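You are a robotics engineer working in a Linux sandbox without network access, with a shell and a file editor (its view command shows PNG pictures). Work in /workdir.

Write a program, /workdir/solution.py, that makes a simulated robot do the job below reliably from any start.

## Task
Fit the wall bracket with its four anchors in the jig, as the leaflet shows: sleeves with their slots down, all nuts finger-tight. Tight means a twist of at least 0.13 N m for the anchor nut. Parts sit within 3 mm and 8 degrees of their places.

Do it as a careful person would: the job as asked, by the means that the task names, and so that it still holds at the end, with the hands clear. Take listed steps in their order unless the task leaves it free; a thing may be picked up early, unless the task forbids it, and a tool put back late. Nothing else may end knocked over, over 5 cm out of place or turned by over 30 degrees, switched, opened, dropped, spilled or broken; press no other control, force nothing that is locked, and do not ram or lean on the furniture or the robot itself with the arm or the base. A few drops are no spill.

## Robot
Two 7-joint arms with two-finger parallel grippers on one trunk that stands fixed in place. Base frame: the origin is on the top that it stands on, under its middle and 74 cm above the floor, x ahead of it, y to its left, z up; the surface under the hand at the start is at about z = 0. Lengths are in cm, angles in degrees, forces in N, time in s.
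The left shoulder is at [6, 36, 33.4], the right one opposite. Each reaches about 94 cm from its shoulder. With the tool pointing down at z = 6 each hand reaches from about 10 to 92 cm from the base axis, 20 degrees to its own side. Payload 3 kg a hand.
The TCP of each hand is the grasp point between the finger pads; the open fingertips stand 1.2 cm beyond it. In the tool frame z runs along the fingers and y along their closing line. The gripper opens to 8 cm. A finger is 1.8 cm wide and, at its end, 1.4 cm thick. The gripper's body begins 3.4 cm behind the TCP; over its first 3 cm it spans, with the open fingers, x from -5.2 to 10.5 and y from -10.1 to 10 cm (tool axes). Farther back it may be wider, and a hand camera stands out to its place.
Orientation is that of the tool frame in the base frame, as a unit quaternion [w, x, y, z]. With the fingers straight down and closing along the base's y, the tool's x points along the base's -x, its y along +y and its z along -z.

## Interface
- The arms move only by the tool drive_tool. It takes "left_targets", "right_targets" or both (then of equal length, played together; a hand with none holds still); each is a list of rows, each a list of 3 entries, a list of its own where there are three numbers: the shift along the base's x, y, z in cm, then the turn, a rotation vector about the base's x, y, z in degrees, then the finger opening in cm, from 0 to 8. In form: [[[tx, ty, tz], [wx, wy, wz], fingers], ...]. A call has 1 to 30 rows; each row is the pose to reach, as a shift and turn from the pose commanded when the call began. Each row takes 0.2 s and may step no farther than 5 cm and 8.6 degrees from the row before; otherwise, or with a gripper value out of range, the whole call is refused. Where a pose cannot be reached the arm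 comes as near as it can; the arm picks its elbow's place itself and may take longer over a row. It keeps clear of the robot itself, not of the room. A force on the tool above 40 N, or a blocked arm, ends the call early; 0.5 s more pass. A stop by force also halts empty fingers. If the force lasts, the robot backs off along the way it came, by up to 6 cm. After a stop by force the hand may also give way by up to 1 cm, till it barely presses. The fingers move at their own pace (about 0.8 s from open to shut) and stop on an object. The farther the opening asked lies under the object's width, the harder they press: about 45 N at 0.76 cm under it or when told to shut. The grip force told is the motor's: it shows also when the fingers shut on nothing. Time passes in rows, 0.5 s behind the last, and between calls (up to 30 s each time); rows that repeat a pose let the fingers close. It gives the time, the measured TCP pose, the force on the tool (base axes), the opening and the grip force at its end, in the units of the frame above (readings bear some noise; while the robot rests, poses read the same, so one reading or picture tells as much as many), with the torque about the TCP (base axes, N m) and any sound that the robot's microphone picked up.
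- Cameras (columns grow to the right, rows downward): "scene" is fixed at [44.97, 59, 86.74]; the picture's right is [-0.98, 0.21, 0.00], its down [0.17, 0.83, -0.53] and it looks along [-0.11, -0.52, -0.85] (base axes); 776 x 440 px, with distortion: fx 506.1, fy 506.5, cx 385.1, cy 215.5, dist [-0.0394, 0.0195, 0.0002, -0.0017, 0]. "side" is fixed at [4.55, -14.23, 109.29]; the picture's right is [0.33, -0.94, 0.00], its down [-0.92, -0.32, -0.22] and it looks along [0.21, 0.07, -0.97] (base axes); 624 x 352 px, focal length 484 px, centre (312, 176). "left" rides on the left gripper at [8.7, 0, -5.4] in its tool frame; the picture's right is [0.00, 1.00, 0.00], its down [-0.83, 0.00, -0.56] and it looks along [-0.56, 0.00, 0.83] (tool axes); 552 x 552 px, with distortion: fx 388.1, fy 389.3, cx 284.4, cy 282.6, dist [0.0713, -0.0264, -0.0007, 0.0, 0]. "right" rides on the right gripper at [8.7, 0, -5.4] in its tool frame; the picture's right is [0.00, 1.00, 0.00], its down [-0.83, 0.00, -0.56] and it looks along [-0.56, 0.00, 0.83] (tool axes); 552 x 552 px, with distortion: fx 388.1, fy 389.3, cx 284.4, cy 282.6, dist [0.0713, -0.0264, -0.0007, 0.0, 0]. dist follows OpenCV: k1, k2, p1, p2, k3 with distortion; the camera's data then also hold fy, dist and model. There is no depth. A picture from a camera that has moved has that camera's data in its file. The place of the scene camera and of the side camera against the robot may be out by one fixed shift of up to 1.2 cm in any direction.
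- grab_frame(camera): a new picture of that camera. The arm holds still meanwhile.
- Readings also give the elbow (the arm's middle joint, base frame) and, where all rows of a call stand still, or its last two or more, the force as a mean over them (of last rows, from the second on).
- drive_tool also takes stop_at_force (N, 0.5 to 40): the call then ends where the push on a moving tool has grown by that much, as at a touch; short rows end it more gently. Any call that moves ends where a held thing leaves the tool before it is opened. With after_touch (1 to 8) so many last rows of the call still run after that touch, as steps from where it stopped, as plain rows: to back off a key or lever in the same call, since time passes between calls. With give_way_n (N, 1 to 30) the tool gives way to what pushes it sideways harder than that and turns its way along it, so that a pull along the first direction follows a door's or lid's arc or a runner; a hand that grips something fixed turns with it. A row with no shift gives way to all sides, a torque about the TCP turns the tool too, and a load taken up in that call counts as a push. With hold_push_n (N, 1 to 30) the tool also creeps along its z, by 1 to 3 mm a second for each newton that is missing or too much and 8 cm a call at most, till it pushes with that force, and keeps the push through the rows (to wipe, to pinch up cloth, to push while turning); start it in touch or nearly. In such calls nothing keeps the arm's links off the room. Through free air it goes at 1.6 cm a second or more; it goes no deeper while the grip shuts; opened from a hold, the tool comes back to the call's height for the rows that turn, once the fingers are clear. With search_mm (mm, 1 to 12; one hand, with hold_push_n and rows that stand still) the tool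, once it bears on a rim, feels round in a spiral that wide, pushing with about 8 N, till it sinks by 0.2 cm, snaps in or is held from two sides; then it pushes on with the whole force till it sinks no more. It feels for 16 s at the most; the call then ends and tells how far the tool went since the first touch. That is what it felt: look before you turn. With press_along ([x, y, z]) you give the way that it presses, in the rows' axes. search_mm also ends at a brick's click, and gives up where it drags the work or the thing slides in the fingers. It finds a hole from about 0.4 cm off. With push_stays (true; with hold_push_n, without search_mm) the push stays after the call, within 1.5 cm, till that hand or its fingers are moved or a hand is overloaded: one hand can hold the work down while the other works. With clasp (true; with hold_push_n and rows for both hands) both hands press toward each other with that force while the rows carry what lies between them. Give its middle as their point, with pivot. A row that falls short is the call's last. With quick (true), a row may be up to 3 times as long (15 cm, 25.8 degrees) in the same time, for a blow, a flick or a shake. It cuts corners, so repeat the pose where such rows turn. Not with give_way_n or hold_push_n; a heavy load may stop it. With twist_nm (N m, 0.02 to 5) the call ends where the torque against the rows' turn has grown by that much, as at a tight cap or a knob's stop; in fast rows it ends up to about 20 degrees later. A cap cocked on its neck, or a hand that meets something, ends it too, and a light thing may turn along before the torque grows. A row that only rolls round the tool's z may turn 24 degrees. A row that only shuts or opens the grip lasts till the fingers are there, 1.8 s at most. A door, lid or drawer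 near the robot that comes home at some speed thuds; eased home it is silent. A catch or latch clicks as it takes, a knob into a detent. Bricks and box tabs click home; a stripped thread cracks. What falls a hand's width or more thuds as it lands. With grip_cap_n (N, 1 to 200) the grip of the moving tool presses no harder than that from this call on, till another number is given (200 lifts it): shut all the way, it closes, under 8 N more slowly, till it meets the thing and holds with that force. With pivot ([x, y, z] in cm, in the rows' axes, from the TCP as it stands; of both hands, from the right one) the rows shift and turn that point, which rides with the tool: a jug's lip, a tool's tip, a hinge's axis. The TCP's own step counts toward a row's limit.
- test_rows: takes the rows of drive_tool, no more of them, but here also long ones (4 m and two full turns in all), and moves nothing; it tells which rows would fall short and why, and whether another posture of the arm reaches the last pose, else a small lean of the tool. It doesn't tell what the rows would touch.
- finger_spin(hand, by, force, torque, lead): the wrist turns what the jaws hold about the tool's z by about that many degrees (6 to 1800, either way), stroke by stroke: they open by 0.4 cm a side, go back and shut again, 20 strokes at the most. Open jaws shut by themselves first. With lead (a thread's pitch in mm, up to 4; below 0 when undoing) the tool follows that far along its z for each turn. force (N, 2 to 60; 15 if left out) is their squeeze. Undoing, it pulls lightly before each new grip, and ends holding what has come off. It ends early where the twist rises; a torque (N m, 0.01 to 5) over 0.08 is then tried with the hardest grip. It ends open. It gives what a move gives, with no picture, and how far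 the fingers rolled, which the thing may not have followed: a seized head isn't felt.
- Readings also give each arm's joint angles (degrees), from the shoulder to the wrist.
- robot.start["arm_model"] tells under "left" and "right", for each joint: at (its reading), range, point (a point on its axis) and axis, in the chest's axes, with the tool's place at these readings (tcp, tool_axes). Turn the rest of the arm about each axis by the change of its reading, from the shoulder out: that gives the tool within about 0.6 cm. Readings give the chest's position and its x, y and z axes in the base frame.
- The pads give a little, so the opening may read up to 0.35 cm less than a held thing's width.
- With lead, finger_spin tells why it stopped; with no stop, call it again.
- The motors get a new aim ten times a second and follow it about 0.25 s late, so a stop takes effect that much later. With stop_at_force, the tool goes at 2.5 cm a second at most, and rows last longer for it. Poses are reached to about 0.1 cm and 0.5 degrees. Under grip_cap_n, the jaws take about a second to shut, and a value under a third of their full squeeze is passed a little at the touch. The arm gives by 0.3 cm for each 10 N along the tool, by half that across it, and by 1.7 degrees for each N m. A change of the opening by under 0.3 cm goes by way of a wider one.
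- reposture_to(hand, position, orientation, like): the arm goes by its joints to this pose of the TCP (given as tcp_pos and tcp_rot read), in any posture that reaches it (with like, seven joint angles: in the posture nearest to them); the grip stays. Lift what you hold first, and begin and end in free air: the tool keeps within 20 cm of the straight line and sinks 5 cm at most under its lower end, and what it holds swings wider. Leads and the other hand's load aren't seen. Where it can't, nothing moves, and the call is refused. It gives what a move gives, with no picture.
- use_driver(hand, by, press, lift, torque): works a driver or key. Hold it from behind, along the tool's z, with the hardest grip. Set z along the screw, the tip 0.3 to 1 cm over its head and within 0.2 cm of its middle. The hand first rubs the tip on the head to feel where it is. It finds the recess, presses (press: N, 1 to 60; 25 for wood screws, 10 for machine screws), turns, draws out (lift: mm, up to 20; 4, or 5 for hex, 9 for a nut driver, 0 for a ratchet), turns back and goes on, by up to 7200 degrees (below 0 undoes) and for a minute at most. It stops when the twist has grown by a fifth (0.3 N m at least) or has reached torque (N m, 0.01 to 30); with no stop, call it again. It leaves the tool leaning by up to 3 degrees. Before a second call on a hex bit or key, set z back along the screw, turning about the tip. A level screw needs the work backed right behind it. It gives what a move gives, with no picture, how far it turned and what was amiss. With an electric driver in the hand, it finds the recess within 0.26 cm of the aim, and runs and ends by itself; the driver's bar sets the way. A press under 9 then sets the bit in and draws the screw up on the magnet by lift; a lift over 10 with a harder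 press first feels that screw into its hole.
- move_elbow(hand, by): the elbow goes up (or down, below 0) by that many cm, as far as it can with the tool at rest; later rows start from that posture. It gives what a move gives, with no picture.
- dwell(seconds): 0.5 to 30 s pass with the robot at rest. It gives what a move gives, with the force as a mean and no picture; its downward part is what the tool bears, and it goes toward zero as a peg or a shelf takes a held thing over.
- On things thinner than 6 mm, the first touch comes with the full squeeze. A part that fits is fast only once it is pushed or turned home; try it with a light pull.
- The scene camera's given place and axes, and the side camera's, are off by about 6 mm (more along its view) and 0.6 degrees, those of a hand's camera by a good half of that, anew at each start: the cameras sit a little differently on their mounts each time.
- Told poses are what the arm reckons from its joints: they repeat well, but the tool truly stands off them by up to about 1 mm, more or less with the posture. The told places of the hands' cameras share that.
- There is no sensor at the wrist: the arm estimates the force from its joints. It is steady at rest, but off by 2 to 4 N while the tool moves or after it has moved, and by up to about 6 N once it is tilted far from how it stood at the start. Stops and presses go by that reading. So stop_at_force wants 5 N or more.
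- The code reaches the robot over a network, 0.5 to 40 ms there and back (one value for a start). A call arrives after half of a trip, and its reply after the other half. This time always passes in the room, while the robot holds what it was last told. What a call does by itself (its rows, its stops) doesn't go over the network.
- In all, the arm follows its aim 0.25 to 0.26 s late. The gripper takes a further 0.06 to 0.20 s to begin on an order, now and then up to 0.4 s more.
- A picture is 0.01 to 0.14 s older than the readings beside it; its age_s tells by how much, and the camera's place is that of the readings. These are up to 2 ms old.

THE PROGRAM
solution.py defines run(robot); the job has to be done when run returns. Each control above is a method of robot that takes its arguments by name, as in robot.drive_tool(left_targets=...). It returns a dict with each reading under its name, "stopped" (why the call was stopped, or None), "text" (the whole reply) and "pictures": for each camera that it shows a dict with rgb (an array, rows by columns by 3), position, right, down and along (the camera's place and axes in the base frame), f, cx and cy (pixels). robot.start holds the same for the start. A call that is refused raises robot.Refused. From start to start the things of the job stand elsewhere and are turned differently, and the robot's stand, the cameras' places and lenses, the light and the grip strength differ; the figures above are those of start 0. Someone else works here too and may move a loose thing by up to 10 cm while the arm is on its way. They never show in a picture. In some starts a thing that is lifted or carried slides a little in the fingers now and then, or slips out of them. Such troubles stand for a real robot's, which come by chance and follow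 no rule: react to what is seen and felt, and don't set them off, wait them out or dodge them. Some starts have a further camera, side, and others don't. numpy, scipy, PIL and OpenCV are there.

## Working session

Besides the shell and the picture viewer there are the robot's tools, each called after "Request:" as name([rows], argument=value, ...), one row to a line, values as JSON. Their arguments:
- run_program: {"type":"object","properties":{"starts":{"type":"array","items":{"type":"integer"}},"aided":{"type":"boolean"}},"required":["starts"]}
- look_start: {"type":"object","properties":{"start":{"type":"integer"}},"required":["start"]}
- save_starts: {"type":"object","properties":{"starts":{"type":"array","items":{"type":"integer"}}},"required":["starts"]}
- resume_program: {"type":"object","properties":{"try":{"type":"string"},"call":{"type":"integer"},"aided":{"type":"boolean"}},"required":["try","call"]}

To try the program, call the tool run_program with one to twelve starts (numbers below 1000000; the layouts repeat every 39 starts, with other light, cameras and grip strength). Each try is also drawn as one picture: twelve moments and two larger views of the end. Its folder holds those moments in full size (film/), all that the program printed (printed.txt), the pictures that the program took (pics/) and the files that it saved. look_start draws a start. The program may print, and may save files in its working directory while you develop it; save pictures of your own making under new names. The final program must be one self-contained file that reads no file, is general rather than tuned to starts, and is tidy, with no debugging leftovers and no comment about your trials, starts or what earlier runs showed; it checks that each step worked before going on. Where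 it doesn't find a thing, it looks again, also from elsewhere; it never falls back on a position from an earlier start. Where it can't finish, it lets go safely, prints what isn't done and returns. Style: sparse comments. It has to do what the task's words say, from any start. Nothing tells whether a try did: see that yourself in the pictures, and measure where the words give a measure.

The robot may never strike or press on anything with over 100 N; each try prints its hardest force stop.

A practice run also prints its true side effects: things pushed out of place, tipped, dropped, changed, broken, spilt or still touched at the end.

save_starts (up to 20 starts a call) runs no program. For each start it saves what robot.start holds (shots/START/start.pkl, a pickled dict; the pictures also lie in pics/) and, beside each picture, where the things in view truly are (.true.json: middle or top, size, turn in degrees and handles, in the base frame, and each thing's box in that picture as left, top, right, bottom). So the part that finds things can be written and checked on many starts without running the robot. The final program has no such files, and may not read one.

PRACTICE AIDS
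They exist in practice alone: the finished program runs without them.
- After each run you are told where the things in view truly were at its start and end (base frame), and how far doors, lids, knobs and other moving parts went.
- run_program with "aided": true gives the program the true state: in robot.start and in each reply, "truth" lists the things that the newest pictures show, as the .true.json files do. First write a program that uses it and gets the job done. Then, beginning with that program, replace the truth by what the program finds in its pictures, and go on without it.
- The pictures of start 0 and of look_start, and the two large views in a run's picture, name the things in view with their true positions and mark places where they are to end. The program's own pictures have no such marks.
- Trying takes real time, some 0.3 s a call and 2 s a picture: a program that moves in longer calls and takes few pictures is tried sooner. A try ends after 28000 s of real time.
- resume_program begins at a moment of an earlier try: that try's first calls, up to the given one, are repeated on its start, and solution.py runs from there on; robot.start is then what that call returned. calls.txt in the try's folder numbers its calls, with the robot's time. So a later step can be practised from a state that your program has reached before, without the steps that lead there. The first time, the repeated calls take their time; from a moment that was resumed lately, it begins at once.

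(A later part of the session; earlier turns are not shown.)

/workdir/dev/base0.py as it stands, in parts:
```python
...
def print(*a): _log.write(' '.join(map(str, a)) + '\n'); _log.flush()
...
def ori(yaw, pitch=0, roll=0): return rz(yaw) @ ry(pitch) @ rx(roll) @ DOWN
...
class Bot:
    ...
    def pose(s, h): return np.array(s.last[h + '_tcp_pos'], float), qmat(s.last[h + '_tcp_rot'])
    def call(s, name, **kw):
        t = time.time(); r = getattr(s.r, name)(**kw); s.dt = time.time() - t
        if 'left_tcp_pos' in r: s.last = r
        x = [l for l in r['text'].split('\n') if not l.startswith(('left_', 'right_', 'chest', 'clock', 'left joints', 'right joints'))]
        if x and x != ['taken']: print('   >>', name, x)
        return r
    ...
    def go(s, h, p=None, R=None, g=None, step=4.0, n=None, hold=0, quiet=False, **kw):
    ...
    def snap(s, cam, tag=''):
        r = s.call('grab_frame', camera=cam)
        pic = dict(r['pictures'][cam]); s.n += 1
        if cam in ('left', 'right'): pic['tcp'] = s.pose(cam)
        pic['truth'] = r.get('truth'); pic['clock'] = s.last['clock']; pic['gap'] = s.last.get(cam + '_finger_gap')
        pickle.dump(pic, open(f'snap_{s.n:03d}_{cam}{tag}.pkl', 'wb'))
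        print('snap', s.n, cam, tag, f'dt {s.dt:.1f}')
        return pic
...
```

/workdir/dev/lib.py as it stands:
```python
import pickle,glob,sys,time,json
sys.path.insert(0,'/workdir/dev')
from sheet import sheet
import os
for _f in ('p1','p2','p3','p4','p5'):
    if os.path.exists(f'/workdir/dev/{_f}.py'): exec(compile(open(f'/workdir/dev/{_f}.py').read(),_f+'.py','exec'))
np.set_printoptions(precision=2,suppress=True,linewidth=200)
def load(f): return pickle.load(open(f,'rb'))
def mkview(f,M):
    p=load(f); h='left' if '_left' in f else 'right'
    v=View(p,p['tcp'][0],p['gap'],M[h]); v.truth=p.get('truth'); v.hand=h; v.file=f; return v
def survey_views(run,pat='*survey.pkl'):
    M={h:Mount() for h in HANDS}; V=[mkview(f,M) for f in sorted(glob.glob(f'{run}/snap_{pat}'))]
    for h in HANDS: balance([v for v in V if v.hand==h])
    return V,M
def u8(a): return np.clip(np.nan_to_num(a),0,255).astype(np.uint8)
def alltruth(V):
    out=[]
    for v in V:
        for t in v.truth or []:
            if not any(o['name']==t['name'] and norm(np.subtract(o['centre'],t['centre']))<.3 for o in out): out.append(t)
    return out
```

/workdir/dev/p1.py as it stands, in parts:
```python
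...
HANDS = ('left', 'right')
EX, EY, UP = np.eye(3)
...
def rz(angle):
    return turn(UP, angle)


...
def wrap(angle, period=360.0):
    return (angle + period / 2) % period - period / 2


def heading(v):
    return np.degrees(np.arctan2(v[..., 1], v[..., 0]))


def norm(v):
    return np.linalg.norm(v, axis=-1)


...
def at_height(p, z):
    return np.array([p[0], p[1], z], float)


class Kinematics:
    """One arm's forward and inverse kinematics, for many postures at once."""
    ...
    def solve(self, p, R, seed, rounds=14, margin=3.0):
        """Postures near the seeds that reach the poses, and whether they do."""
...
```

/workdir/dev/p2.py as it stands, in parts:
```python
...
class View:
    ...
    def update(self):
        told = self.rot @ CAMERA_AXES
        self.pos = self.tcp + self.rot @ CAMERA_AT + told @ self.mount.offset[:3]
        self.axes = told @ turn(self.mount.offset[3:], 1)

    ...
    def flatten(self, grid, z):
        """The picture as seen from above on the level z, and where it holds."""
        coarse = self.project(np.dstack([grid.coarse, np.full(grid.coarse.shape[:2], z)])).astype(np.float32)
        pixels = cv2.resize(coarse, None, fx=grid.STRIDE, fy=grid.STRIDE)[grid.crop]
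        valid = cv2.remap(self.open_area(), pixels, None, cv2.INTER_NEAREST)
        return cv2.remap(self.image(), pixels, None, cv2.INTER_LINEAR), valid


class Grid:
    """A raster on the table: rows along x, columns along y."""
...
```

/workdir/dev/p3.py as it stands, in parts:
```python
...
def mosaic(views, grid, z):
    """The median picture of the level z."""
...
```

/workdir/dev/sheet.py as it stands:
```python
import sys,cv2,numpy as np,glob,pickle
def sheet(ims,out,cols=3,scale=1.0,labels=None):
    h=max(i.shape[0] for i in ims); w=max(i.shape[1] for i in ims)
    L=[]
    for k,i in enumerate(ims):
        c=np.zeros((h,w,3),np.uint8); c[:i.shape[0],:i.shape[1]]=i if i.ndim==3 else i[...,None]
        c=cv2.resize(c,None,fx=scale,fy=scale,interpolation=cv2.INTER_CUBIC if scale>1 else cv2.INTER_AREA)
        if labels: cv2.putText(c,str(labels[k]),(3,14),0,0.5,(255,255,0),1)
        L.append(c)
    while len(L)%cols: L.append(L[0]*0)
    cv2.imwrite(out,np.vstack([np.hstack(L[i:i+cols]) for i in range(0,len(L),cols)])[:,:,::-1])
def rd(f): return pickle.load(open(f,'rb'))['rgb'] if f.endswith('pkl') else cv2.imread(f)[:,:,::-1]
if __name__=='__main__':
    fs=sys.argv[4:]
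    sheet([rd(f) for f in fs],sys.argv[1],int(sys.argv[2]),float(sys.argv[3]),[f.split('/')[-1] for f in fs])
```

```bash
cd /workdir/dev; python sheet.py /tmp/a.png 4 0.75 ../runs/007_start39/snap_00{3,4,5,6,7,8,9}*.pkl ../runs/007_start39/snap_01{3,4,5,9}*.pkl ../runs/006_start39/snap_066_right.pkl; head -30 ../runs/007_start39/log.txt | cut -c1-250; sed -n 170,186p ../runs/007_start39/calls.txt
```

```text
go right [ 35. -10.  19.] g3.44 err [-0.03 -0.02  0.03] [ 0.08 -0.08 -0.  ] F [0.2, -0.7, -2.4] gap 3.44 0.1 t 226.8 dt 0.6
== nut 0
snap 1 right _pre dt 1.5
go right [19.9  -6.8   1.25] g4 err [0.   0.   0.05] [-0.11 -0.02  0.3 ] F [1.8, 1.1, -0.8] gap 4.0 0.0 t 233.5 dt 1.0
go right [19.9  -6.8   1.25] g0 err [ 0.   -0.01  0.04] [-0.11 -0.02  0.3 ] F [2.2, 0.4, -0.5] gap 1.84 39.3 t 234.6 dt 0.9
snap 2 right _grip dt 1.2
go right [19.9 -6.8 18. ] g0 err [-0.05 -0.08  0.04] [-0.24  0.08  0.19] F [0.6, -0.5, -1.1] gap 1.84 39.3 t 236.4 dt 1.7
snap 3 right _held dt 1.1
go right [28.82 -7.25 18.  ] g0 err [ 0.02 -0.05  0.08] [-0.29  0.14  0.13] F [0.7, -0.1, -1.2] gap 1.84 38.5 t 237.6 dt 1.1
go right [28.82 -7.25 12.4 ] g0 err [0.06 0.02 0.06] [-0.4   0.1   0.24] F [0.8, -0.5, -1.4] gap 1.84 38.8 t 238.9 dt 1.2
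snap 4 right _over dt 1.2
   >> drive_tool ["stopped in row 4 (right hand): the force on the tool changed by as much as was asked; the commanded pose now lies on the row's line, as far along as the tool got"]
go right [28.82 -7.25 11.  ] g0 err [0.08 0.01 0.76] [-0.4   0.1   0.24] F [-0.3, 0.1, -0.2] gap 1.84 38.9 t 240.4 dt 2.0
snap 5 right _touch dt 1.2
   TRUTH [([28.9, -7.2, 11.0], 70.0, 0, [10.5, 11.5])]
   >> finger_spin ['fingers rolled: 360.0', 'strokes: 4']
spin 267.3 [28.78 -7.2  11.58] 2.96 [0.7, -0.5, -0.5] [0.09, -0.11, 0.02] [-19.2, -8.3, 75.9, 161.2, 21.8, 22.7, -4.2] 28.065213441848755
snap 6 right _spun dt 1.6
   TRUTH [([28.8, -7.2, 10.8], 71.0, 0, [10.3, 11.3])]
   >> finger_spin ['fingers rolled: 720.0', 'strokes: 6']
spin 317.6 [28.77 -7.21 11.18] 2.96 [0.5, -0.2, -0.6] [-0.09, -0.19, 0.15] [-4.9, -3.3, 58.5, 161.8, 7.8, 20.5, 6.3] 68.0674409866333
snap 7 right _spun dt 1.7
   TRUTH [([28.8, -7.2, 10.5], 70.0, 0, [10.0, 11.0])]
   >> finger_spin ['fingers rolled: 1030.0', 'strokes: 7']
spin 383.2 [28.68 -7.2  10.99] 2.96 [-0.2, -0.7, -1.3] [-0.02, -0.23, 0.02] [-29.7, -12.6, 89.0, 160.3, 33.5, 24.0, 118.1] 93.27650904655457
snap 8 right _spun dt 1.6
   TRUTH [([28.7, -7.3, 10.1], 120.0, 1, [9.5, 10.6])]
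   >> finger_spin ['fingers rolled: 42.0', 'strokes: 4', 'stopped: it turns too hard, or the strokes slip, at about 0.38 N m']
spin 428.9 [28.62 -7.23 10.86] 5.0 [0.5, -0.8, -2.8] [0.07, -0.07, 0.02] [0.1, -2.1, 52.9, 162.1, 4.1, 19.6, -59.4] 44.330662965774536
snap 9 right _spun dt 1.5
170 218.7 s grab_frame
171 220.2 s drive_tool
172 221.6 s drive_tool
173 221.6 s grab_frame
174 223.1 s drive_tool
175 223.2 s grab_frame
176 224.1 s drive_tool
177 225.0 s drive_tool
178 225.1 s grab_frame
179 225.8 s drive_tool
180 226.8 s drive_tool
181 229.3 s drive_tool
182 231.5 s drive_tool
183 231.5 s grab_frame
184 233.5 s drive_tool
185 234.6 s drive_tool
186 234.6 s grab_frame
```

View /tmp/a.png

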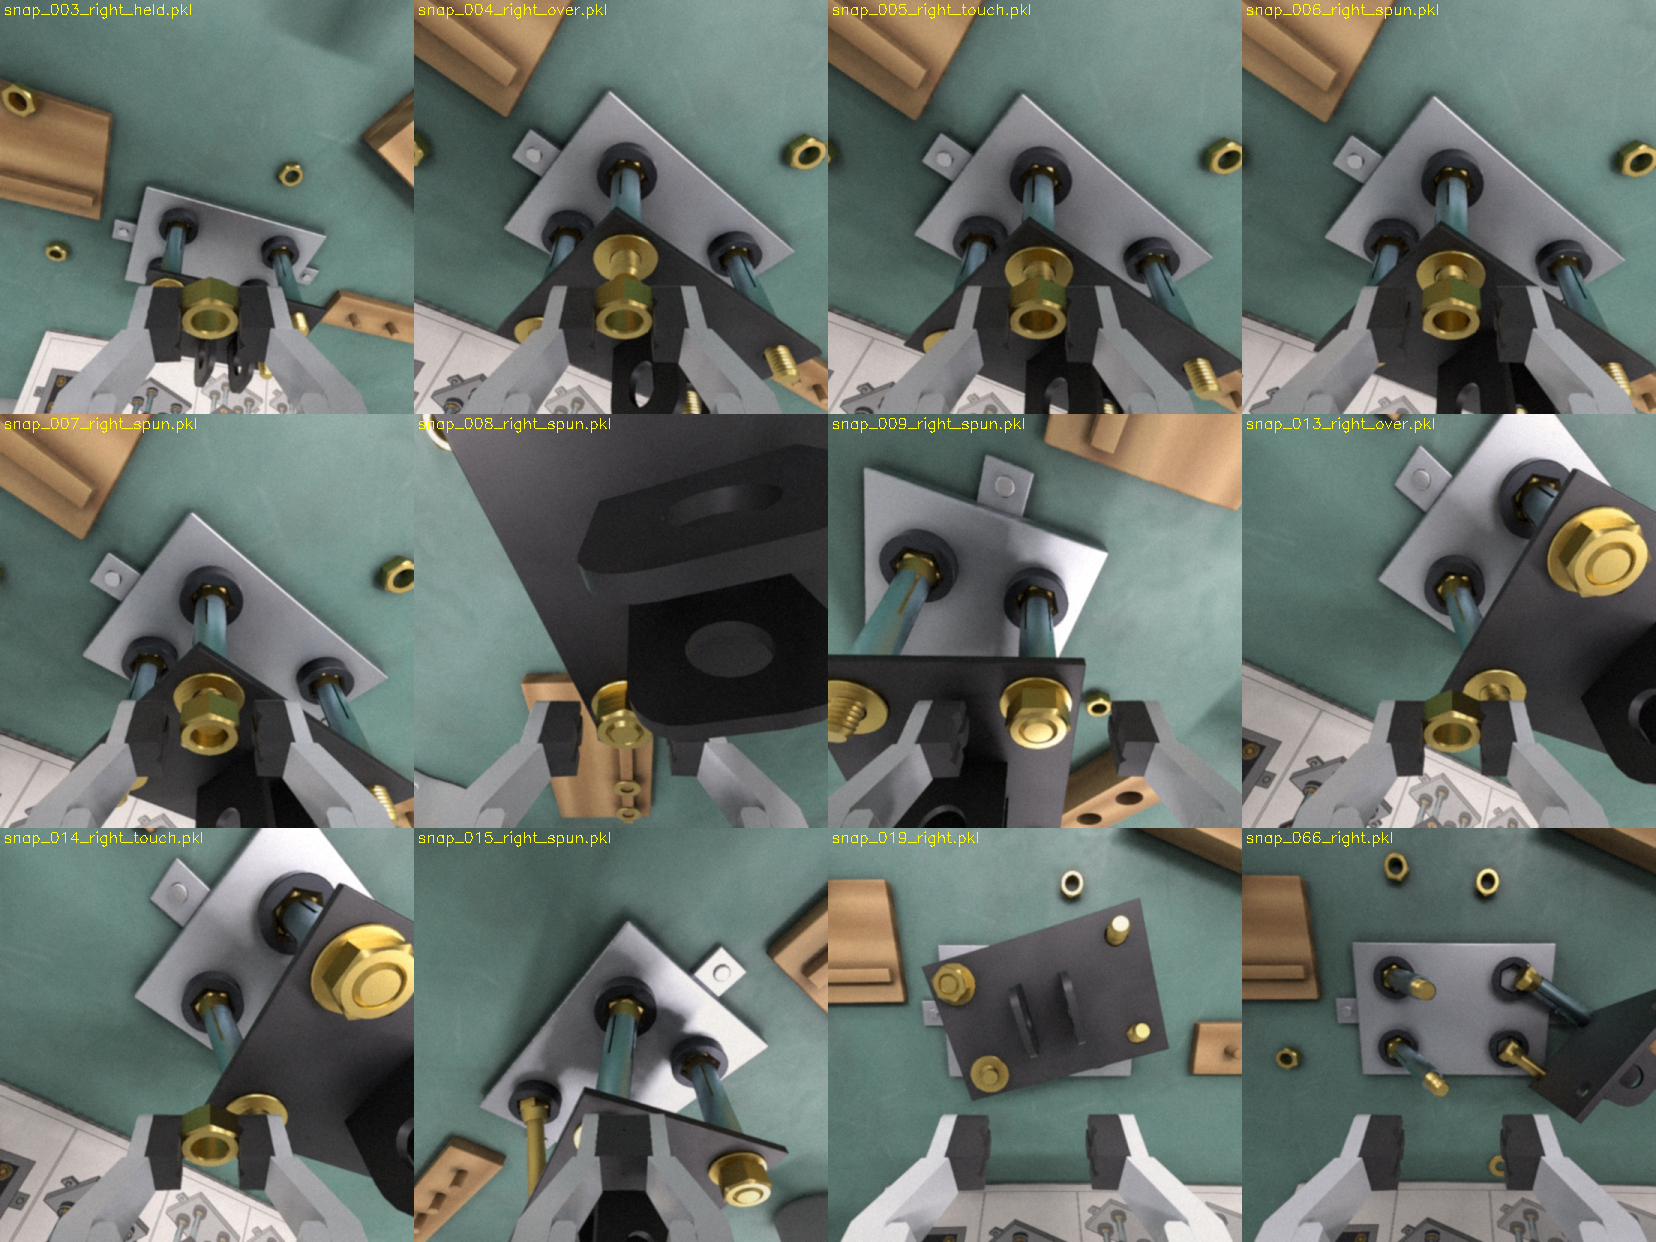

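```bash
cd /workdir/dev; python - <<'E'
import pickle
S=pickle.load(open('/workdir/shots/0/start.pkl','rb'))
print(S['arm_model']['right']['range'])
E
cat > e8.py <<'E'
J = np.array([32.0, -2.0]); S = [J + [a * 3.2, b * 5.2] for a, b in ((-1, -1), (1, -1), (-1, 1), (1, 1))]
def tr(b, name, near=J, r=9):
    T = [t for t in b.last.get('truth', []) if any(n in t['name'] for n in name.split()) and np.hypot(*(np.array(t['centre'][:2]) - near[:2])) < r]
    for t in T: print('   TRUTH', t['name'], t['centre'], t['yaw'], t['tilt'], t['foot_top_z'])
    return T
def pick(b, h, p, yaw, pitch=0, g=4, up=20, shut=0, **kw):
    R = ori(yaw, pitch); p = np.array(p, float)
    b.go(h, [p[0], p[1], up], R, g, quiet=True)
    b.go(h, p + [0, 0, 3.5], hold=1, quiet=True)
    b.go(h, p, stop_at_force=10)
    b.go(h, g=shut, **kw)
    b.go(h, [p[0], p[1], up], hold=1)
def put(b, h, xy, z0, z1, yaw, pitch=0, g=3.2, up=20):
    R = ori(yaw, pitch)
    b.go(h, [*xy, up], R, quiet=True)
    b.go(h, [*xy, z0 + 0.5], hold=2)
    b.go(h, [*xy, z1], step=0.3, stop_at_force=7)
    b.go(h, g=g); b.go(h, [*xy, up], quiet=True)
def run(robot):
    b = Bot(robot); h = 'right'
    S0 = pickle.load(open('/workdir/shots/39/start.pkl', 'rb')) if 'arm_model' not in robot.start else robot.start
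    K = Kinematics(S0['arm_model'][h], np.array(S0['chest position']), np.array(S0['chest axes']))
    def repo(p, R, j7):
        az = heading(np.array(p) - K.base)
        q, ok = K.solve(np.array([p], float), R[None], [az, 0, 0, 130, 0, 55, j7], 30)
        x, y, z, w = Rotation.from_matrix(R).as_quat()
        r = b.call('reposture_to', hand=h, position=list(map(float, p)), orientation=[w, x, y, z], like=list(q[0]))
        b.cmd[h][:2] = np.array(p, float), R; print('repo', np.round(q[0]), r[h + '_joint angles'])
    def roll(angle, dz, g, step=24, **kw):
        n = int(np.ceil(abs(angle) / step))
        rows = [[[0, 0, dz * k / n], [0, 0, angle * k / n], g] for k in range(1, n + 1)]
        y0 = heading(b.pose(h)[1] @ -EX); t0 = b.last['clock']
        r = b.call('drive_tool', **{h + '_targets': rows}, **kw)
        p, R = b.pose(h); did = angle + wrap(heading(R @ -EX) - y0 - angle) if not r['stopped'] else -((y0 - heading(R @ -EX) + 20) % 360 - 20)
        print('roll %.0f did %.0f' % (angle, did), p, 'tilt', np.round(R[:2, 2] * 57.3, 1), 'F', r[h + '_ft_force'], 'T', r[h + '_wrist_torque'], 'gap', r[h + '_finger_gap'], r[h + '_joint angles'], 'dt %.1f' % (r['clock'] - t0))
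        b.cmd[h] = [p, R, g] if r['stopped'] else [b.cmd[h][0] + [0, 0, dz], rz(angle) @ b.cmd[h][1], g]
        return r, did
    def overview():
        b.go(h, at_height(b.pose(h)[0], 24), quiet=True); repo(np.r_[J, 22] - 6 * EX, ori(0, 20), 0); b.snap(h, '_all'); return tr(b, 'nut washer bracket bolt', J, 30)
    b.go(h, at_height(b.pose(h)[0], 22)); repo([30, -15, 22], ori(90), -45)
    for k, p in ((2, (28.7, -27.6)), (3, (28.8, -32.5))):
        pick(b, h, [*p, 2.55], 90, g=4, up=17); put(b, h, S[k], 11.2, 10.6, 90, up=17, g=3.2)
    T = overview()
    repo([20, -5, 30], ori(0, 34), 0); b.snap(h); T = tr(b, 'nut', J, 30)
    nuts = [((21.3, -20.5, 1.7), 46), ((19.9, -6.8, .5), 48), ((36.7, -18.2, .5), -33)] + [(t['centre'], t['yaw']) for t in T if t['centre'][1] > -4][:1]
    top = {}
    for k, (p, yw) in enumerate(nuts):
        print('== nut', k)
        yaw = (yw + 90) % 60; repo([p[0], p[1], 22], ori(yaw), -45)
        pick(b, h, [p[0], p[1], p[2] + .75], yaw, g=4, up=19)
        xy = S[k]; y0 = heading(np.r_[xy, 0] - K.base) + 140
        repo([*xy, 19], ori(y0), -140); b.go(h, [*xy, 12.4], hold=2); b.go(h, [*xy, 12.1], hold=2)
        b.go(h, [*xy, 11.4], step=.12, stop_at_force=5); b.go(h, b.cmd[h][0] - [0, 0, .1], hold=1)
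        span = [240, 240, 240, 180][k]; done = 0
        for i in range(14):
            r, did = roll(-span, -span / 360 * .175, 0, quick=True, twist_nm=[.1, .07, .05, .07][k]); done -= did
            if i in (0, 4) or r['stopped']: b.snap(h, '_spun'); tr(b, 'nut bracket', xy, 7)
            b.go(h, g=2.6, quiet=True)
            if r['stopped'] and done > 1500: break
            roll(round(-did / 60) * 60, 0, 2.6); b.go(h, g=0, quiet=True)
        top[k] = b.pose(h); print('turned', done)
        overview()
    for k in (0, 3, 1, 2):
        print('== tighten', k)
        p, R = top[k]; R = rz(120) @ R; repo(at_height(p, 18), R, -45); b.go(h, g=2.8, quiet=True); b.go(h, at_height(S[k], p[2]), hold=1); b.go(h, g=0)
        roll(-90, 0, 0, 3, twist_nm=.22); r = b.call('dwell', seconds=.6); print(r[h + '_wrist_torque']); b.snap(h, '_tight'); tr(b, 'nut bracket', S[k], 7)
        b.go(h, g=2.6); overview()
E
cat base0.py p1.py e8.py > ../solution.py
```

```text
[[-164.0, 164.0], [-99.0, 99.0], [-164.0, 164.0], [6.0, 174.0], [-164.0, 164.0], [-33.0, 179.0], [-209.0, 119.0]]
```

Request:
resume_program(try="007_start39", call=179, aided=true)

```text
start 39: the program crashed; ended at 266 s after 28 calls; force stops 2, the hardest at 40 N; side effects: none; picture: runs/010_start39/film.png
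truly, at the start (base frame, cm): wall bracket middle [43.4, -35.7, 2.3], turned -47.0 degrees; anchor bolt middle [20.5, 22.4, 5.9], turned -107.0 degrees; slotted sleeve middle [47.5, 2.9, 3.0], turned 60.0 degrees; anchor washer middle [28.5, -17.6, 2.1], turned -89.0 degrees; anchor bolt middle [18.7, 17.7, 5.9], turned -90.0 degrees; slotted sleeve middle [32.0, 40.9, 3.0], turned -63.0 degrees; anchor washer middle [28.6, -22.6, 2.1], turned -89.0 degrees; anchor bolt middle [16.8, 13.1, 5.9], turned -123.0 degrees; slotted sleeve middle [20.4, 30.8, 3.0], turned -80.0 degrees; anchor washer middle [28.7, -27.6, 2.1], turned -89.0 degrees; anchor bolt middle [15.0, 8.4, 5.9], turned -78.0 degrees; slotted sleeve middle [47.3, 22.6, 3.0], turned 69.0 degrees; anchor washer middle [28.8, -32.5, 2.1], turned -89.0 degrees; anchor nut middle [21.3, -20.5, 1.7], turned 46.0 degrees; anchor nut middle [19.9, -6.8, 0.5], turned 48.0 degrees; anchor nut middle [36.7, -18.2, 0.5], turned -33.0 degrees
truly, at the end (base frame, cm): wall bracket middle [37.0, 14.8, 4.0], turned 71.0 degrees; anchor bolt middle [37.9, 8.0, 2.1], turned 7.0 degrees; slotted sleeve middle [29.8, -6.5, 5.8], turned 63.0 degrees; anchor washer middle [49.8, -2.7, 0.1], turned -26.0 degrees; anchor bolt middle [31.4, 7.7, 2.9], turned 46.0 degrees; slotted sleeve middle [31.4, 7.9, 2.8], turned 9.0 degrees; anchor washer middle [49.3, 1.5, 0.1], turned 96.0 degrees; anchor bolt middle [39.1, -3.9, 2.0], turned -31.0 degrees; slotted sleeve middle [20.4, 30.8, 3.0], turned -80.0 degrees; anchor washer middle [28.7, -27.6, 2.1], turned -89.0 degrees; anchor bolt middle [29.8, -6.5, 5.9], turned -89.0 degrees; slotted sleeve middle [39.7, -3.2, 1.7], turned 121.0 degrees; anchor washer middle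 [28.8, -32.5, 2.1], turned -89.0 degrees; anchor nut middle [21.3, -20.5, 1.7], turned 46.0 degrees; anchor nut middle [19.9, -6.8, 0.5], turned 48.0 degrees; anchor nut middle [36.7, -18.2, 0.5], turned -33.0 degrees
Traceback (most recent call last):
  File "solution.py", line 199, in run
    yaw = (yw + 90) % 60; repo([p[0], p[1], 22], ori(yaw), -45)
                          ~~~~^^^^^^^^^^^^^^^^^^^^^^^^^^^^^^^^^
  File "solution.py", line 177, in repo
    r = b.call('reposture_to', hand=h, position=list(map(float, p)), orientation=[w, x, y, z], like=list(q[0]))
  File "solution.py", line 20, in call
    t = time.time(); r = getattr(s.r, name)(**kw); s.dt = time.time() - t
                         ~~~~~~~~~~~~~~~~~~^^^^^^
Refused: it found no way there; nothing moved
```

```bash
cd /workdir; cut -c1-250 runs/010_start39/log.txt | head -70; sed -n 176,215p runs/010_start39/calls.txt
```

```text
go right [35.29 -7.25 22.  ] g3.44 err [-0.02 -0.05  0.04] [-0.08 -0.08 -0.  ] F [0.6, -0.7, -2.3] gap 3.44 0.1 t 226.8 dt 0.6
repo [ 41. -32.  -0. 168.  -0.  44. -49.] [41.0, -31.5, 0.1, 167.7, 0.1, 43.7, -48.9]
   >> drive_tool ['right hand out of reach, approached as far as the arm can: row 4 (row 4: joint 2, 4 at its end (1 is at the shoulder); short by 1.9 cm and 0.0 degrees)']
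   >> drive_tool ['right hand out of reach, approached as far as the arm can: row 1 (row 1: joint 2, 4 at its end (1 is at the shoulder); short by 3.0 cm and 0.0 degrees)']
   >> drive_tool ['right hand out of reach, approached as far as the arm can: row 1 (row 1: joint 2, 4 at its end (1 is at the shoulder); short by 2.4 cm and 0.0 degrees)']
go right [ 28.7  -27.6    2.55] g4 err [ 0.59  1.69 13.11] [ 0.08  0.41 -0.  ] F [0.8, -1.1, -1.9] gap 4.0 0.0 t 235.1 dt 1.0
go right [ 29.29 -25.91  15.66] g0 err [-0.01 -0.02 -0.02] [0. 0. 0.] F [0.6, -0.3, -0.5] gap 0.08 0.0 t 237.7 dt 2.0
   >> drive_tool ['right hand out of reach, approached as far as the arm can: row 1 (row 1: joint 2, 4 at its end (1 is at the shoulder); short by 1.9 cm and 0.0 degrees)']
go right [ 28.7 -27.6  17. ] g0 err [ 0.54  1.37 -1.05] [0. 0. 0.] F [2.0, -0.4, -1.3] gap 0.08 0.1 t 238.4 dt 1.4
   >> drive_tool ["right hand out of reach, approached as far as the arm can: row 5 (row 5: the arm would meet the robot's body; short by 0.9 cm and 0.0 degrees)"]
   >> drive_tool ['stops so far: 1, the hardest at 40 N', 'stopped in row 4 (right hand): the force on the tool passed its limit at 40 N (the readings are from after the stop); the commanded pose is now the measured one']
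go right [28.8  3.2 11.7] g0 err [ 0.12 -6.48  2.68] [-0.41 -0.08  0.  ] F [0.4, 0.1, -1.1] gap 0.08 0.1 t 243.0 dt 4.6
   >> drive_tool ['stops so far: 1, the hardest at 40 N', "stopped in row 3 (right hand): the force on the tool changed by as much as was asked; the commanded pose now lies on the row's line, as far along as the tool got"]
go right [28.8  3.2 10.6] g0 err [ 0.14 -6.31  3.79] [ 0.08 -0.08  0.  ] F [0.5, -1.4, 0.4] gap 0.08 0.0 t 244.1 dt 5.3
   >> drive_tool ['stops so far: 1, the hardest at 40 N']
go right [28.94 -3.11 14.39] g3.2 err [-0.02 -0.01 -0.11] [0. 0. 0.] F [0.2, -0.5, -0.7] gap 3.2 0.1 t 245.1 dt 4.7
   >> drive_tool ['stops so far: 1, the hardest at 40 N']
   >> drive_tool ['right hand out of reach, approached as far as the arm can: row 8 (row 8: joint 2, 4 at its end (1 is at the shoulder); short by 3.1 cm and 0.0 degrees)', 'stops so far: 1, the hardest at 40 N']
   >> drive_tool ['right hand out of reach, approached as far as the arm can: row 1 (row 1: joint 2, 4 at its end (1 is at the shoulder); short by 3.0 cm and 0.0 degrees)', 'stops so far: 1, the hardest at 40 N']
   >> drive_tool ['right hand out of reach, approached as far as the arm can: row 1 (row 1: joint 2, 4 at its end (1 is at the shoulder); short by 3.0 cm and 0.0 degrees)', 'stops so far: 1, the hardest at 40 N']
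go right [ 28.8  -32.5    2.55] g4 err [ 0.4   6.51 13.33] [-0.49  0.49  0.  ] F [0.5, 0.4, -1.5] gap 4.0 0.1 t 250.5 dt 0.8
   >> drive_tool ['stops so far: 1, the hardest at 40 N']
go right [ 29.2  -25.99  15.88] g0 err [-0.01  0.   -0.01] [ 0.08  0.08 -0.  ] F [0.7, 0.1, -1.4] gap 0.0 0.1 t 253.0 dt 2.7
   >> drive_tool ['right hand out of reach, approached as far as the arm can: row 1 (row 1: joint 2, 4 at its end (1 is at the shoulder); short by 3.1 cm and 0.0 degrees)', 'stops so far: 1, the hardest at 40 N']
go right [ 28.8 -32.5  17. ] g0 err [ 0.49  6.31 -1.03] [ 0.08  0.08 -0.  ] F [-0.3, 0.2, -0.8] gap 0.0 0.0 t 253.8 dt 0.8
   >> drive_tool ["right hand out of reach, approached as far as the arm can: row 2 (row 2: the arm would meet the robot's body; short by 2.8 cm and 0.0 degrees)", 'stops so far: 1, the hardest at 40 N']
   >> drive_tool ['stops so far: 2, the hardest at 40 N', 'stopped in row 8 (right hand): the force on the tool passed its limit at 40 N (the readings are from after the stop); the commanded pose is now the measured one']
go right [35.2  3.2 11.7] g0 err [-0.32 -1.24  0.43] [-0.24  0.24  0.  ] F [0.9, 0.0, -0.5] gap 0.0 0.0 t 257.5 dt 3.4
   >> drive_tool ['stops so far: 2, the hardest at 40 N', "stopped in row 2 (right hand): the force on the tool changed by as much as was asked; the commanded pose now lies on the row's line, as far along as the tool got"]
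go right [35.2  3.2 10.6] g0 err [-0.3  -1.23  1.46] [0. 0. 0.] F [-0.3, -0.7, -0.1] gap 0.0 0.6 t 258.4 dt 1.3
   >> drive_tool ['stops so far: 2, the hardest at 40 N']
go right [34.9   1.97 12.06] g3.2 err [ 0.22 -0.09  0.35] [ 0.07 -0.41 -0.81] F [4.8, -2.6, 7.2] gap 2.84 0.1 t 259.6 dt 1.2
   >> drive_tool ['stops so far: 2, the hardest at 40 N']
   >> drive_tool ['stops so far: 2, the hardest at 40 N']
   >> reposture_to ['stops so far: 2, the hardest at 40 N']
repo [ 57. -10.  -3. 147.  19.  57.  42.] [55.7, -9.8, -2.2, 146.5, 18.7, 57.1, 41.6]
snap 1 right _all dt 1.7
   TRUTH wall bracket [37.0, 14.8, 4.0] 71.0 133 [-2.9, 10.8]
   TRUTH anchor bolt [37.9, 8.0, 2.1] 7.0 110 [-0.8, 5.0]
   TRUTH anchor washer [49.8, -2.7, 0.1] -26.0 180 [0.0, 0.3]
   TRUTH anchor washer [49.3, 1.5, 0.1] 96.0 180 [0.0, 0.3]
   TRUTH anchor bolt [39.1, -3.9, 2.0] -31.0 109 [-0.8, 4.8]
   TRUTH anchor washer [28.7, -27.6, 2.1] -89.0 0 [2.0, 2.3]
   TRUTH anchor bolt [29.8, -6.5, 5.9] -89.0 17 [1.0, 10.8]
   TRUTH anchor nut [21.3, -20.5, 1.7] 46.0 0 [1.2, 2.2]
   TRUTH anchor nut [19.9, -6.8, 0.5] 48.0 0 [0.0, 1.0]
   TRUTH anchor nut [36.7, -18.2, 0.5] -33.0 0 [0.0, 1.0]
   TRUTH anchor nut [21.0, 0.8, 0.5] 81.0 0 [0.0, 1.0]
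   TRUTH bolt block [17.8, 15.4, 1.6] -111.0 0 [0.0, 3.2]
   >> reposture_to ['stops so far: 2, the hardest at 40 N']
repo [ 58. -22.  -6. 146.  25.  79.  43.] [55.7, -22.0, -3.8, 146.5, 25.2, 78.8, 42.2]
snap 2 right  dt 1.2
   TRUTH anchor nut [21.3, -20.5, 1.7] 46.0 0 [1.2, 2.2]
   TRUTH anchor nut [19.9, -6.8, 0.5] 48.0 0 [0.0, 1.0]
   TRUTH anchor nut [36.7, -18.2, 0.5] -33.0 0 [0.0, 1.0]
== nut 0
176 224.1 s drive_tool
177 225.0 s drive_tool
178 225.1 s grab_frame
179 225.8 s drive_tool
180 226.8 s drive_tool
181 229.6 s reposture_to
182 233.4 s drive_tool
183 234.1 s drive_tool
184 235.1 s drive_tool
185 237.7 s drive_tool
186 238.4 s drive_tool
187 239.9 s drive_tool
188 243.0 s drive_tool
189 244.1 s drive_tool
190 245.1 s drive_tool
191 246.0 s drive_tool
192 248.9 s drive_tool
193 249.6 s drive_tool
194 250.5 s drive_tool
195 253.0 s drive_tool
196 253.8 s drive_tool
197 254.7 s drive_tool
198 257.5 s drive_tool
199 258.4 s drive_tool
200 259.6 s drive_tool
201 260.5 s drive_tool
202 261.4 s drive_tool
203 264.9 s reposture_to
204 264.9 s grab_frame
205 266.2 s reposture_to
206 266.3 s grab_frame
```

View /workdir/runs/010_start39/film.png

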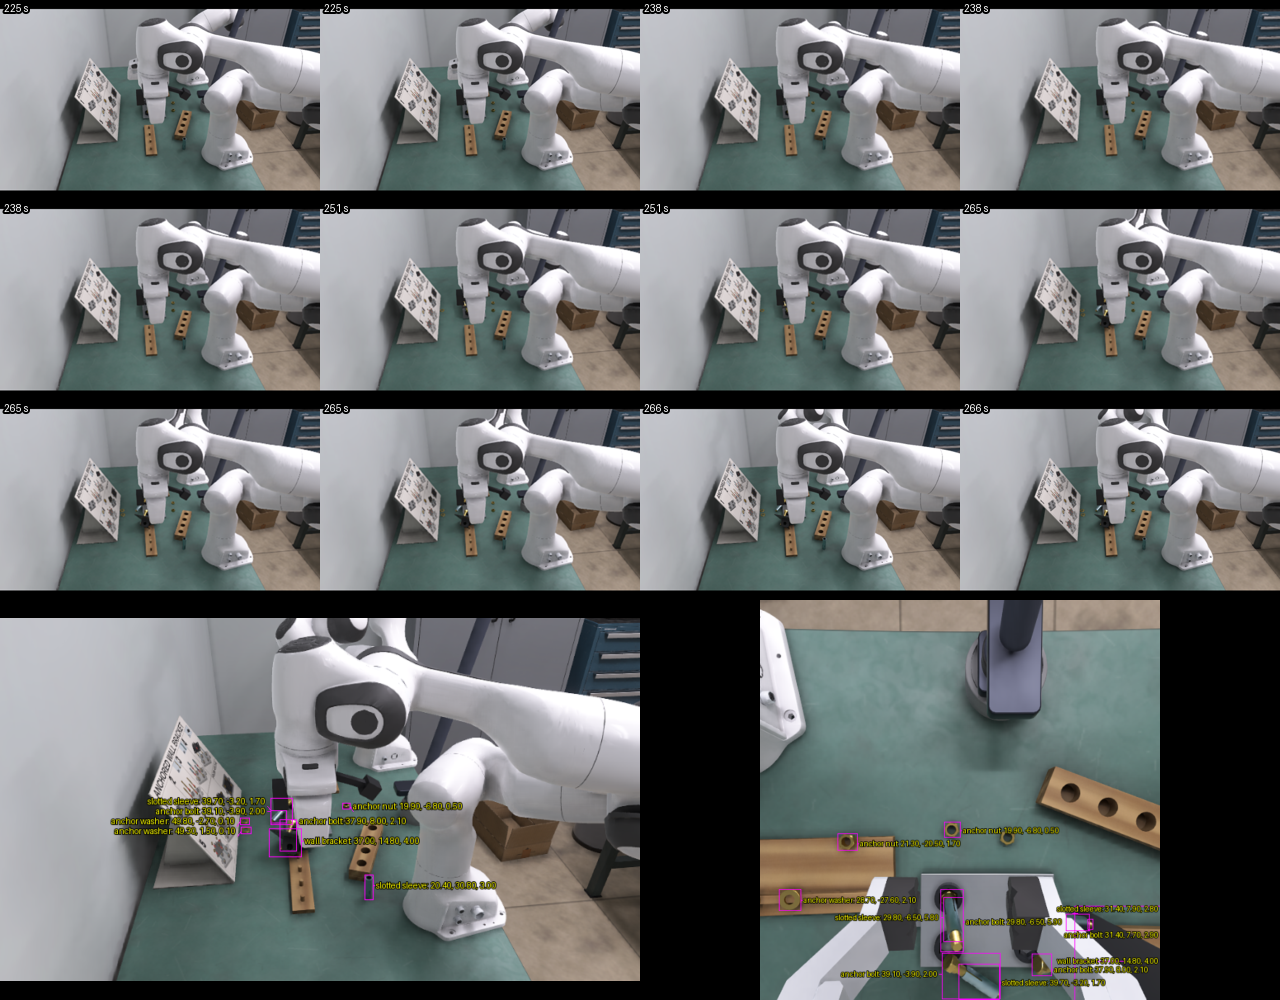

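```bash
cd /workdir/dev; ls /tmp/cal009.pkl; cat >> lib.py <<'E'
RUNS=[f'../runs/009_start{s}' for s in (81,82,88,92,97,98,110,111,114,115)]
def calibrated(run,pat='*survey.pkl'):
    V,M=survey_views(run,pat); jig,off=load('/workdir/dev/cal009.pkl')[run]
    for h in HANDS: M[h].offset=off[h]
    for v in V: v.update()
    return V,jig
E
cp /tmp/cal009.pkl . ; cat > t.py <<'E'
from lib import *
ims=[]
for run in RUNS[:10]:
    V,jig=calibrated(run); g=Grid([-4,jig[1]-62],[64,jig[1]+62],6)
    t=time.time(); m=mosaic(V,g,1.0); print(run,len(V),jig,time.time()-t)
    ims.append(u8(m[::-1,::-1]*1.2))
sheet(ims[:6],'/tmp/a.png',2,1.0,RUNS)
E
python t.py
```

```text
/tmp/cal009.pkl
../runs/009_start81 14 [32.03 18.01  0.06  0.03] 0.43355488777160645
../runs/009_start82 14 [31.96 18.06  0.04  0.1 ] 0.3627033233642578
../runs/009_start88 14 [32.01  7.96 -0.    0.11] 0.34597110748291016
../runs/009_start92 14 [32.02 18.01  0.03 -0.15] 0.3000919818878174
../runs/009_start97 14 [ 32.05 -12.06  -0.01  -0.16] 0.252591609954834
../runs/009_start98 14 [31.99  8.01  0.02  0.2 ] 0.2552211284637451
../runs/009_start110 14 [32.04  8.   -0.   -0.11] 0.35123538970947266
../runs/009_start111 14 [ 32.02 -12.02   0.05  -0.23] 0.3171398639678955
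../runs/009_start114 14 [ 31.95 -12.08  -0.01  -0.32] 0.3314023017883301
../runs/009_start115 14 [32.   -2.02  0.02 -0.02] 0.3510572910308838
```

View /tmp/a.png

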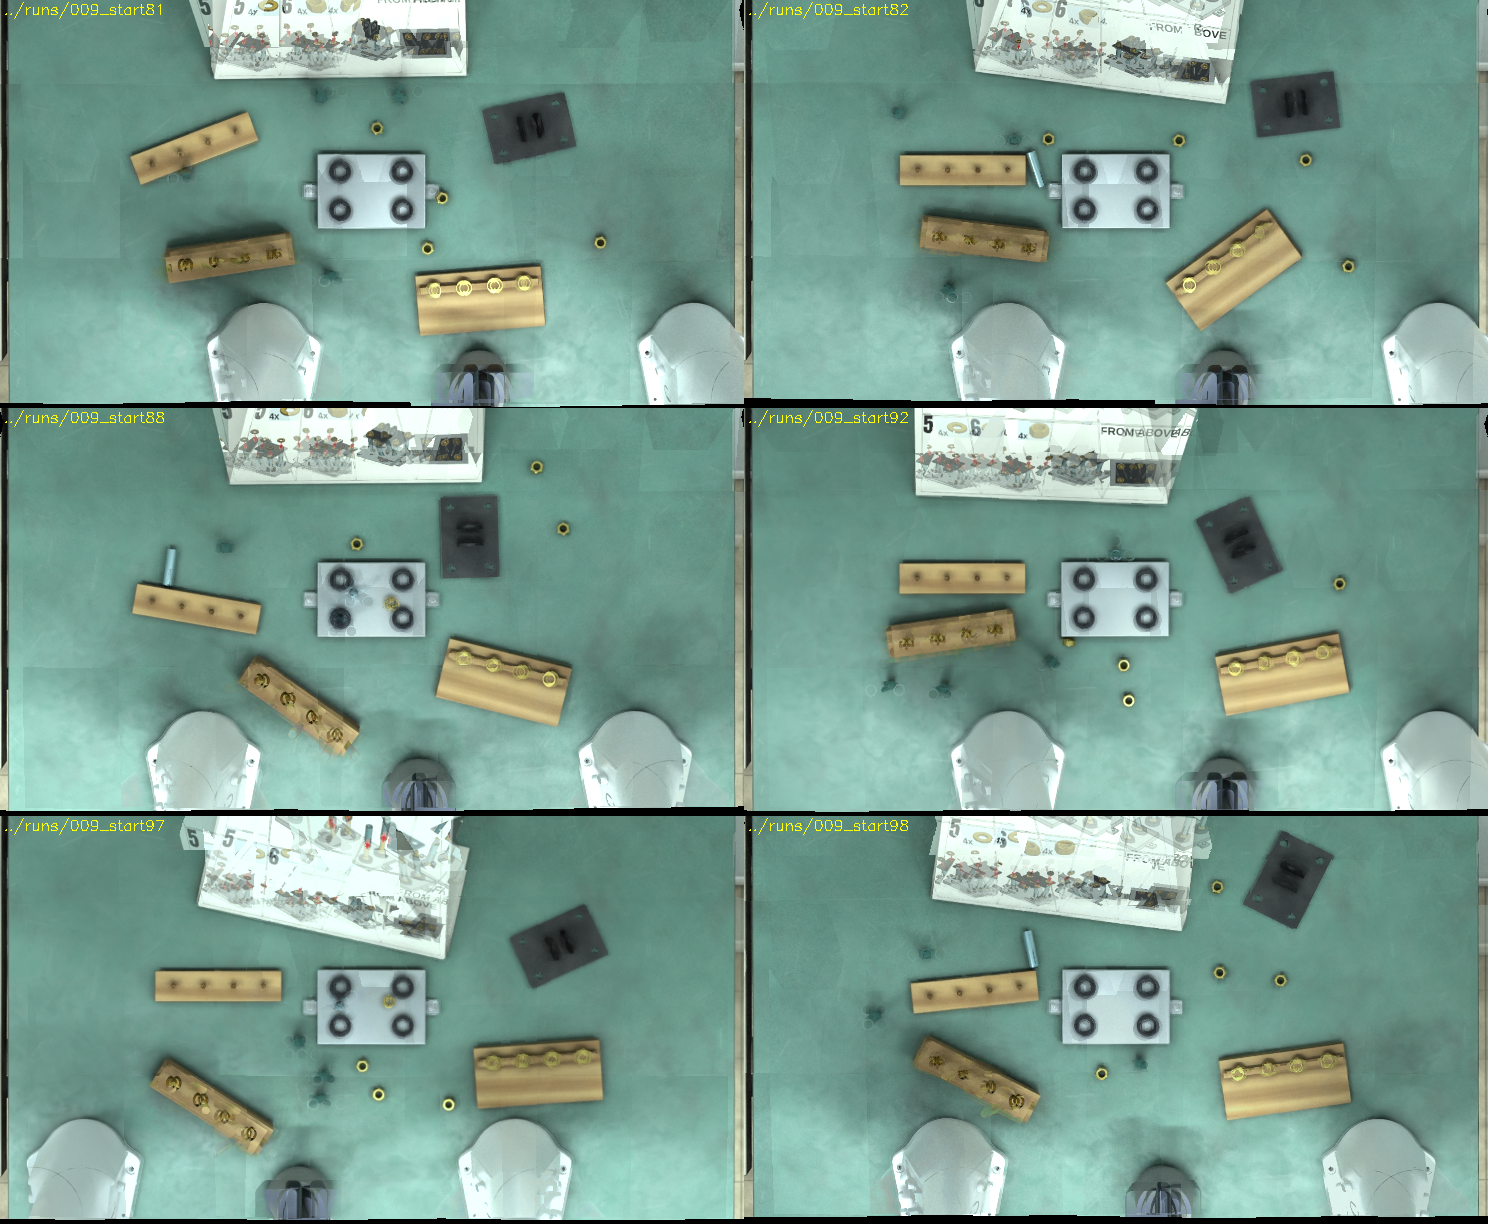

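```bash
cd /workdir/dev; cat > t.py <<'E'
from lib import *
rows=[]
for run in RUNS[:10]:
    V,jig=calibrated(run); T=alltruth(V)
    for name,pick in (('slotted sleeve',slice(0,2)),('anchor nut',slice(0,1))):
      for t in [t for t in T if t['name']==name and t['tilt']<20][pick]:
        c=t['centre']; g=Grid([c[0]-2.5,c[1]-2.5],[c[0]+2.5,c[1]+2.5],12); row=[]
        for v in sorted(V,key=lambda v:norm(v.pos[:2]-c[:2])):
            im,ok=v.flatten(g,t['foot_top_z'][1])
            if ok[30,30]: row.append(u8(im*1.2)[:60,:60])
        row=(row+[np.zeros((60,60,3),np.uint8)]*8)[:7]; rows.append(np.hstack(row))
sheet(rows,'/tmp/a.png',3,1.3)
print(set(t['name'] for t in T)); 
for t in T:
    if t['name'] not in('anchor bolt','anchor nut','anchor washer','slotted sleeve'): print(t)
E
python t.py
```

```text
{'wall bracket', 'slotted sleeve', 'anchor washer', 'anchor nut', 'anchor bolt'}
{'name': 'wall bracket', 'centre': [51.3, -29.9, 2.3], 'size': [14.0, 9.6, 4.6], 'yaw': 164.0, 'tilt': 0, 'foot_top_z': [0.0, 4.6]}
```

View /tmp/a.png

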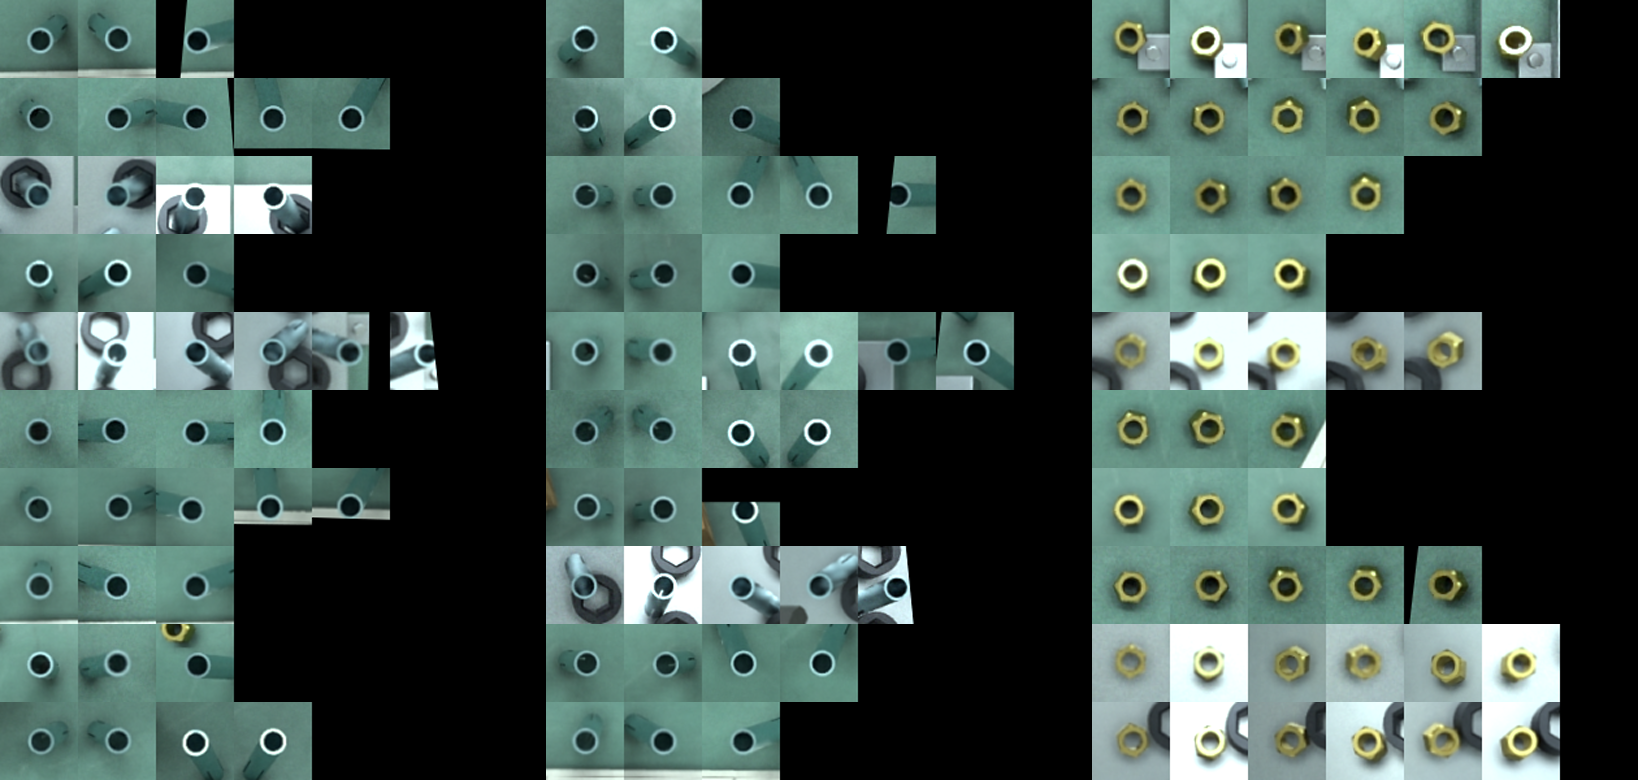

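```bash
cd /workdir/runs; grep -n -B4 -A3 "left the tool" 00*/log.txt | cut -c1-230; for s in 39 78 117; do echo $s; grep -c "held" 006_start$s/log.txt; done
```

```text
005_start0/log.txt-6-go right [15.   8.4  9.8] g0 err [ 0.05 -0.03  0.01] [ 0.    0.   -0.08] F [-1.1, -0.2, 0.8] gap 1.1 44.9 t 13.0 dt 2.2 stop None
005_start0/log.txt-7-snap 2 right _grip dt 1.4
005_start0/log.txt-8-go right [15.   8.4 21. ] g0 err [ 0.03  0.   -0.03] [ 0.    0.   -0.08] F [-0.4, 1.3, -1.6] gap 1.1 44.7 t 14.4 dt 2.4 stop None
005_start0/log.txt-9-snap 3 right _held dt 1.4
005_start0/log.txt:10:go right [28.82 -7.25 11.3 ] g0 err [ 0.06 -0.07  7.18] [-0.24  0.1   0.02] F [-0.7, -0.2, 0.4] gap 0.0 35.0 t 17.4 dt 0.9 stop stopped in row 3 (right hand): the held thing left the tool; the commanded pose 
005_start0/log.txt-11-snap 4 right _over dt 1.8
005_start0/log.txt-12-go right [28.82 -7.25  9.3 ] g0 err [-0.05  0.03  0.06] [0. 0. 0.] F [-1.0, 0.6, 0.0] gap 0.0 34.6 t 21.8 dt 3.9 stop None
005_start0/log.txt-13-   reached [28.77 -7.22  9.36] want 9.8
39
16
78
16
117
18
```

```bash
cd /workdir/dev; python sheet.py /tmp/a.png 4 0.75 ../runs/006_start39/snap_00{1,2,3,4}*.pkl ../runs/006_start39/snap_0{17,18,25,26}*.pkl ../runs/006_start39/snap_0{34,36,37,40}*.pkl ../runs/006_start39/snap_0{41,43,44,46}*.pkl
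```

```text
(no output)
```

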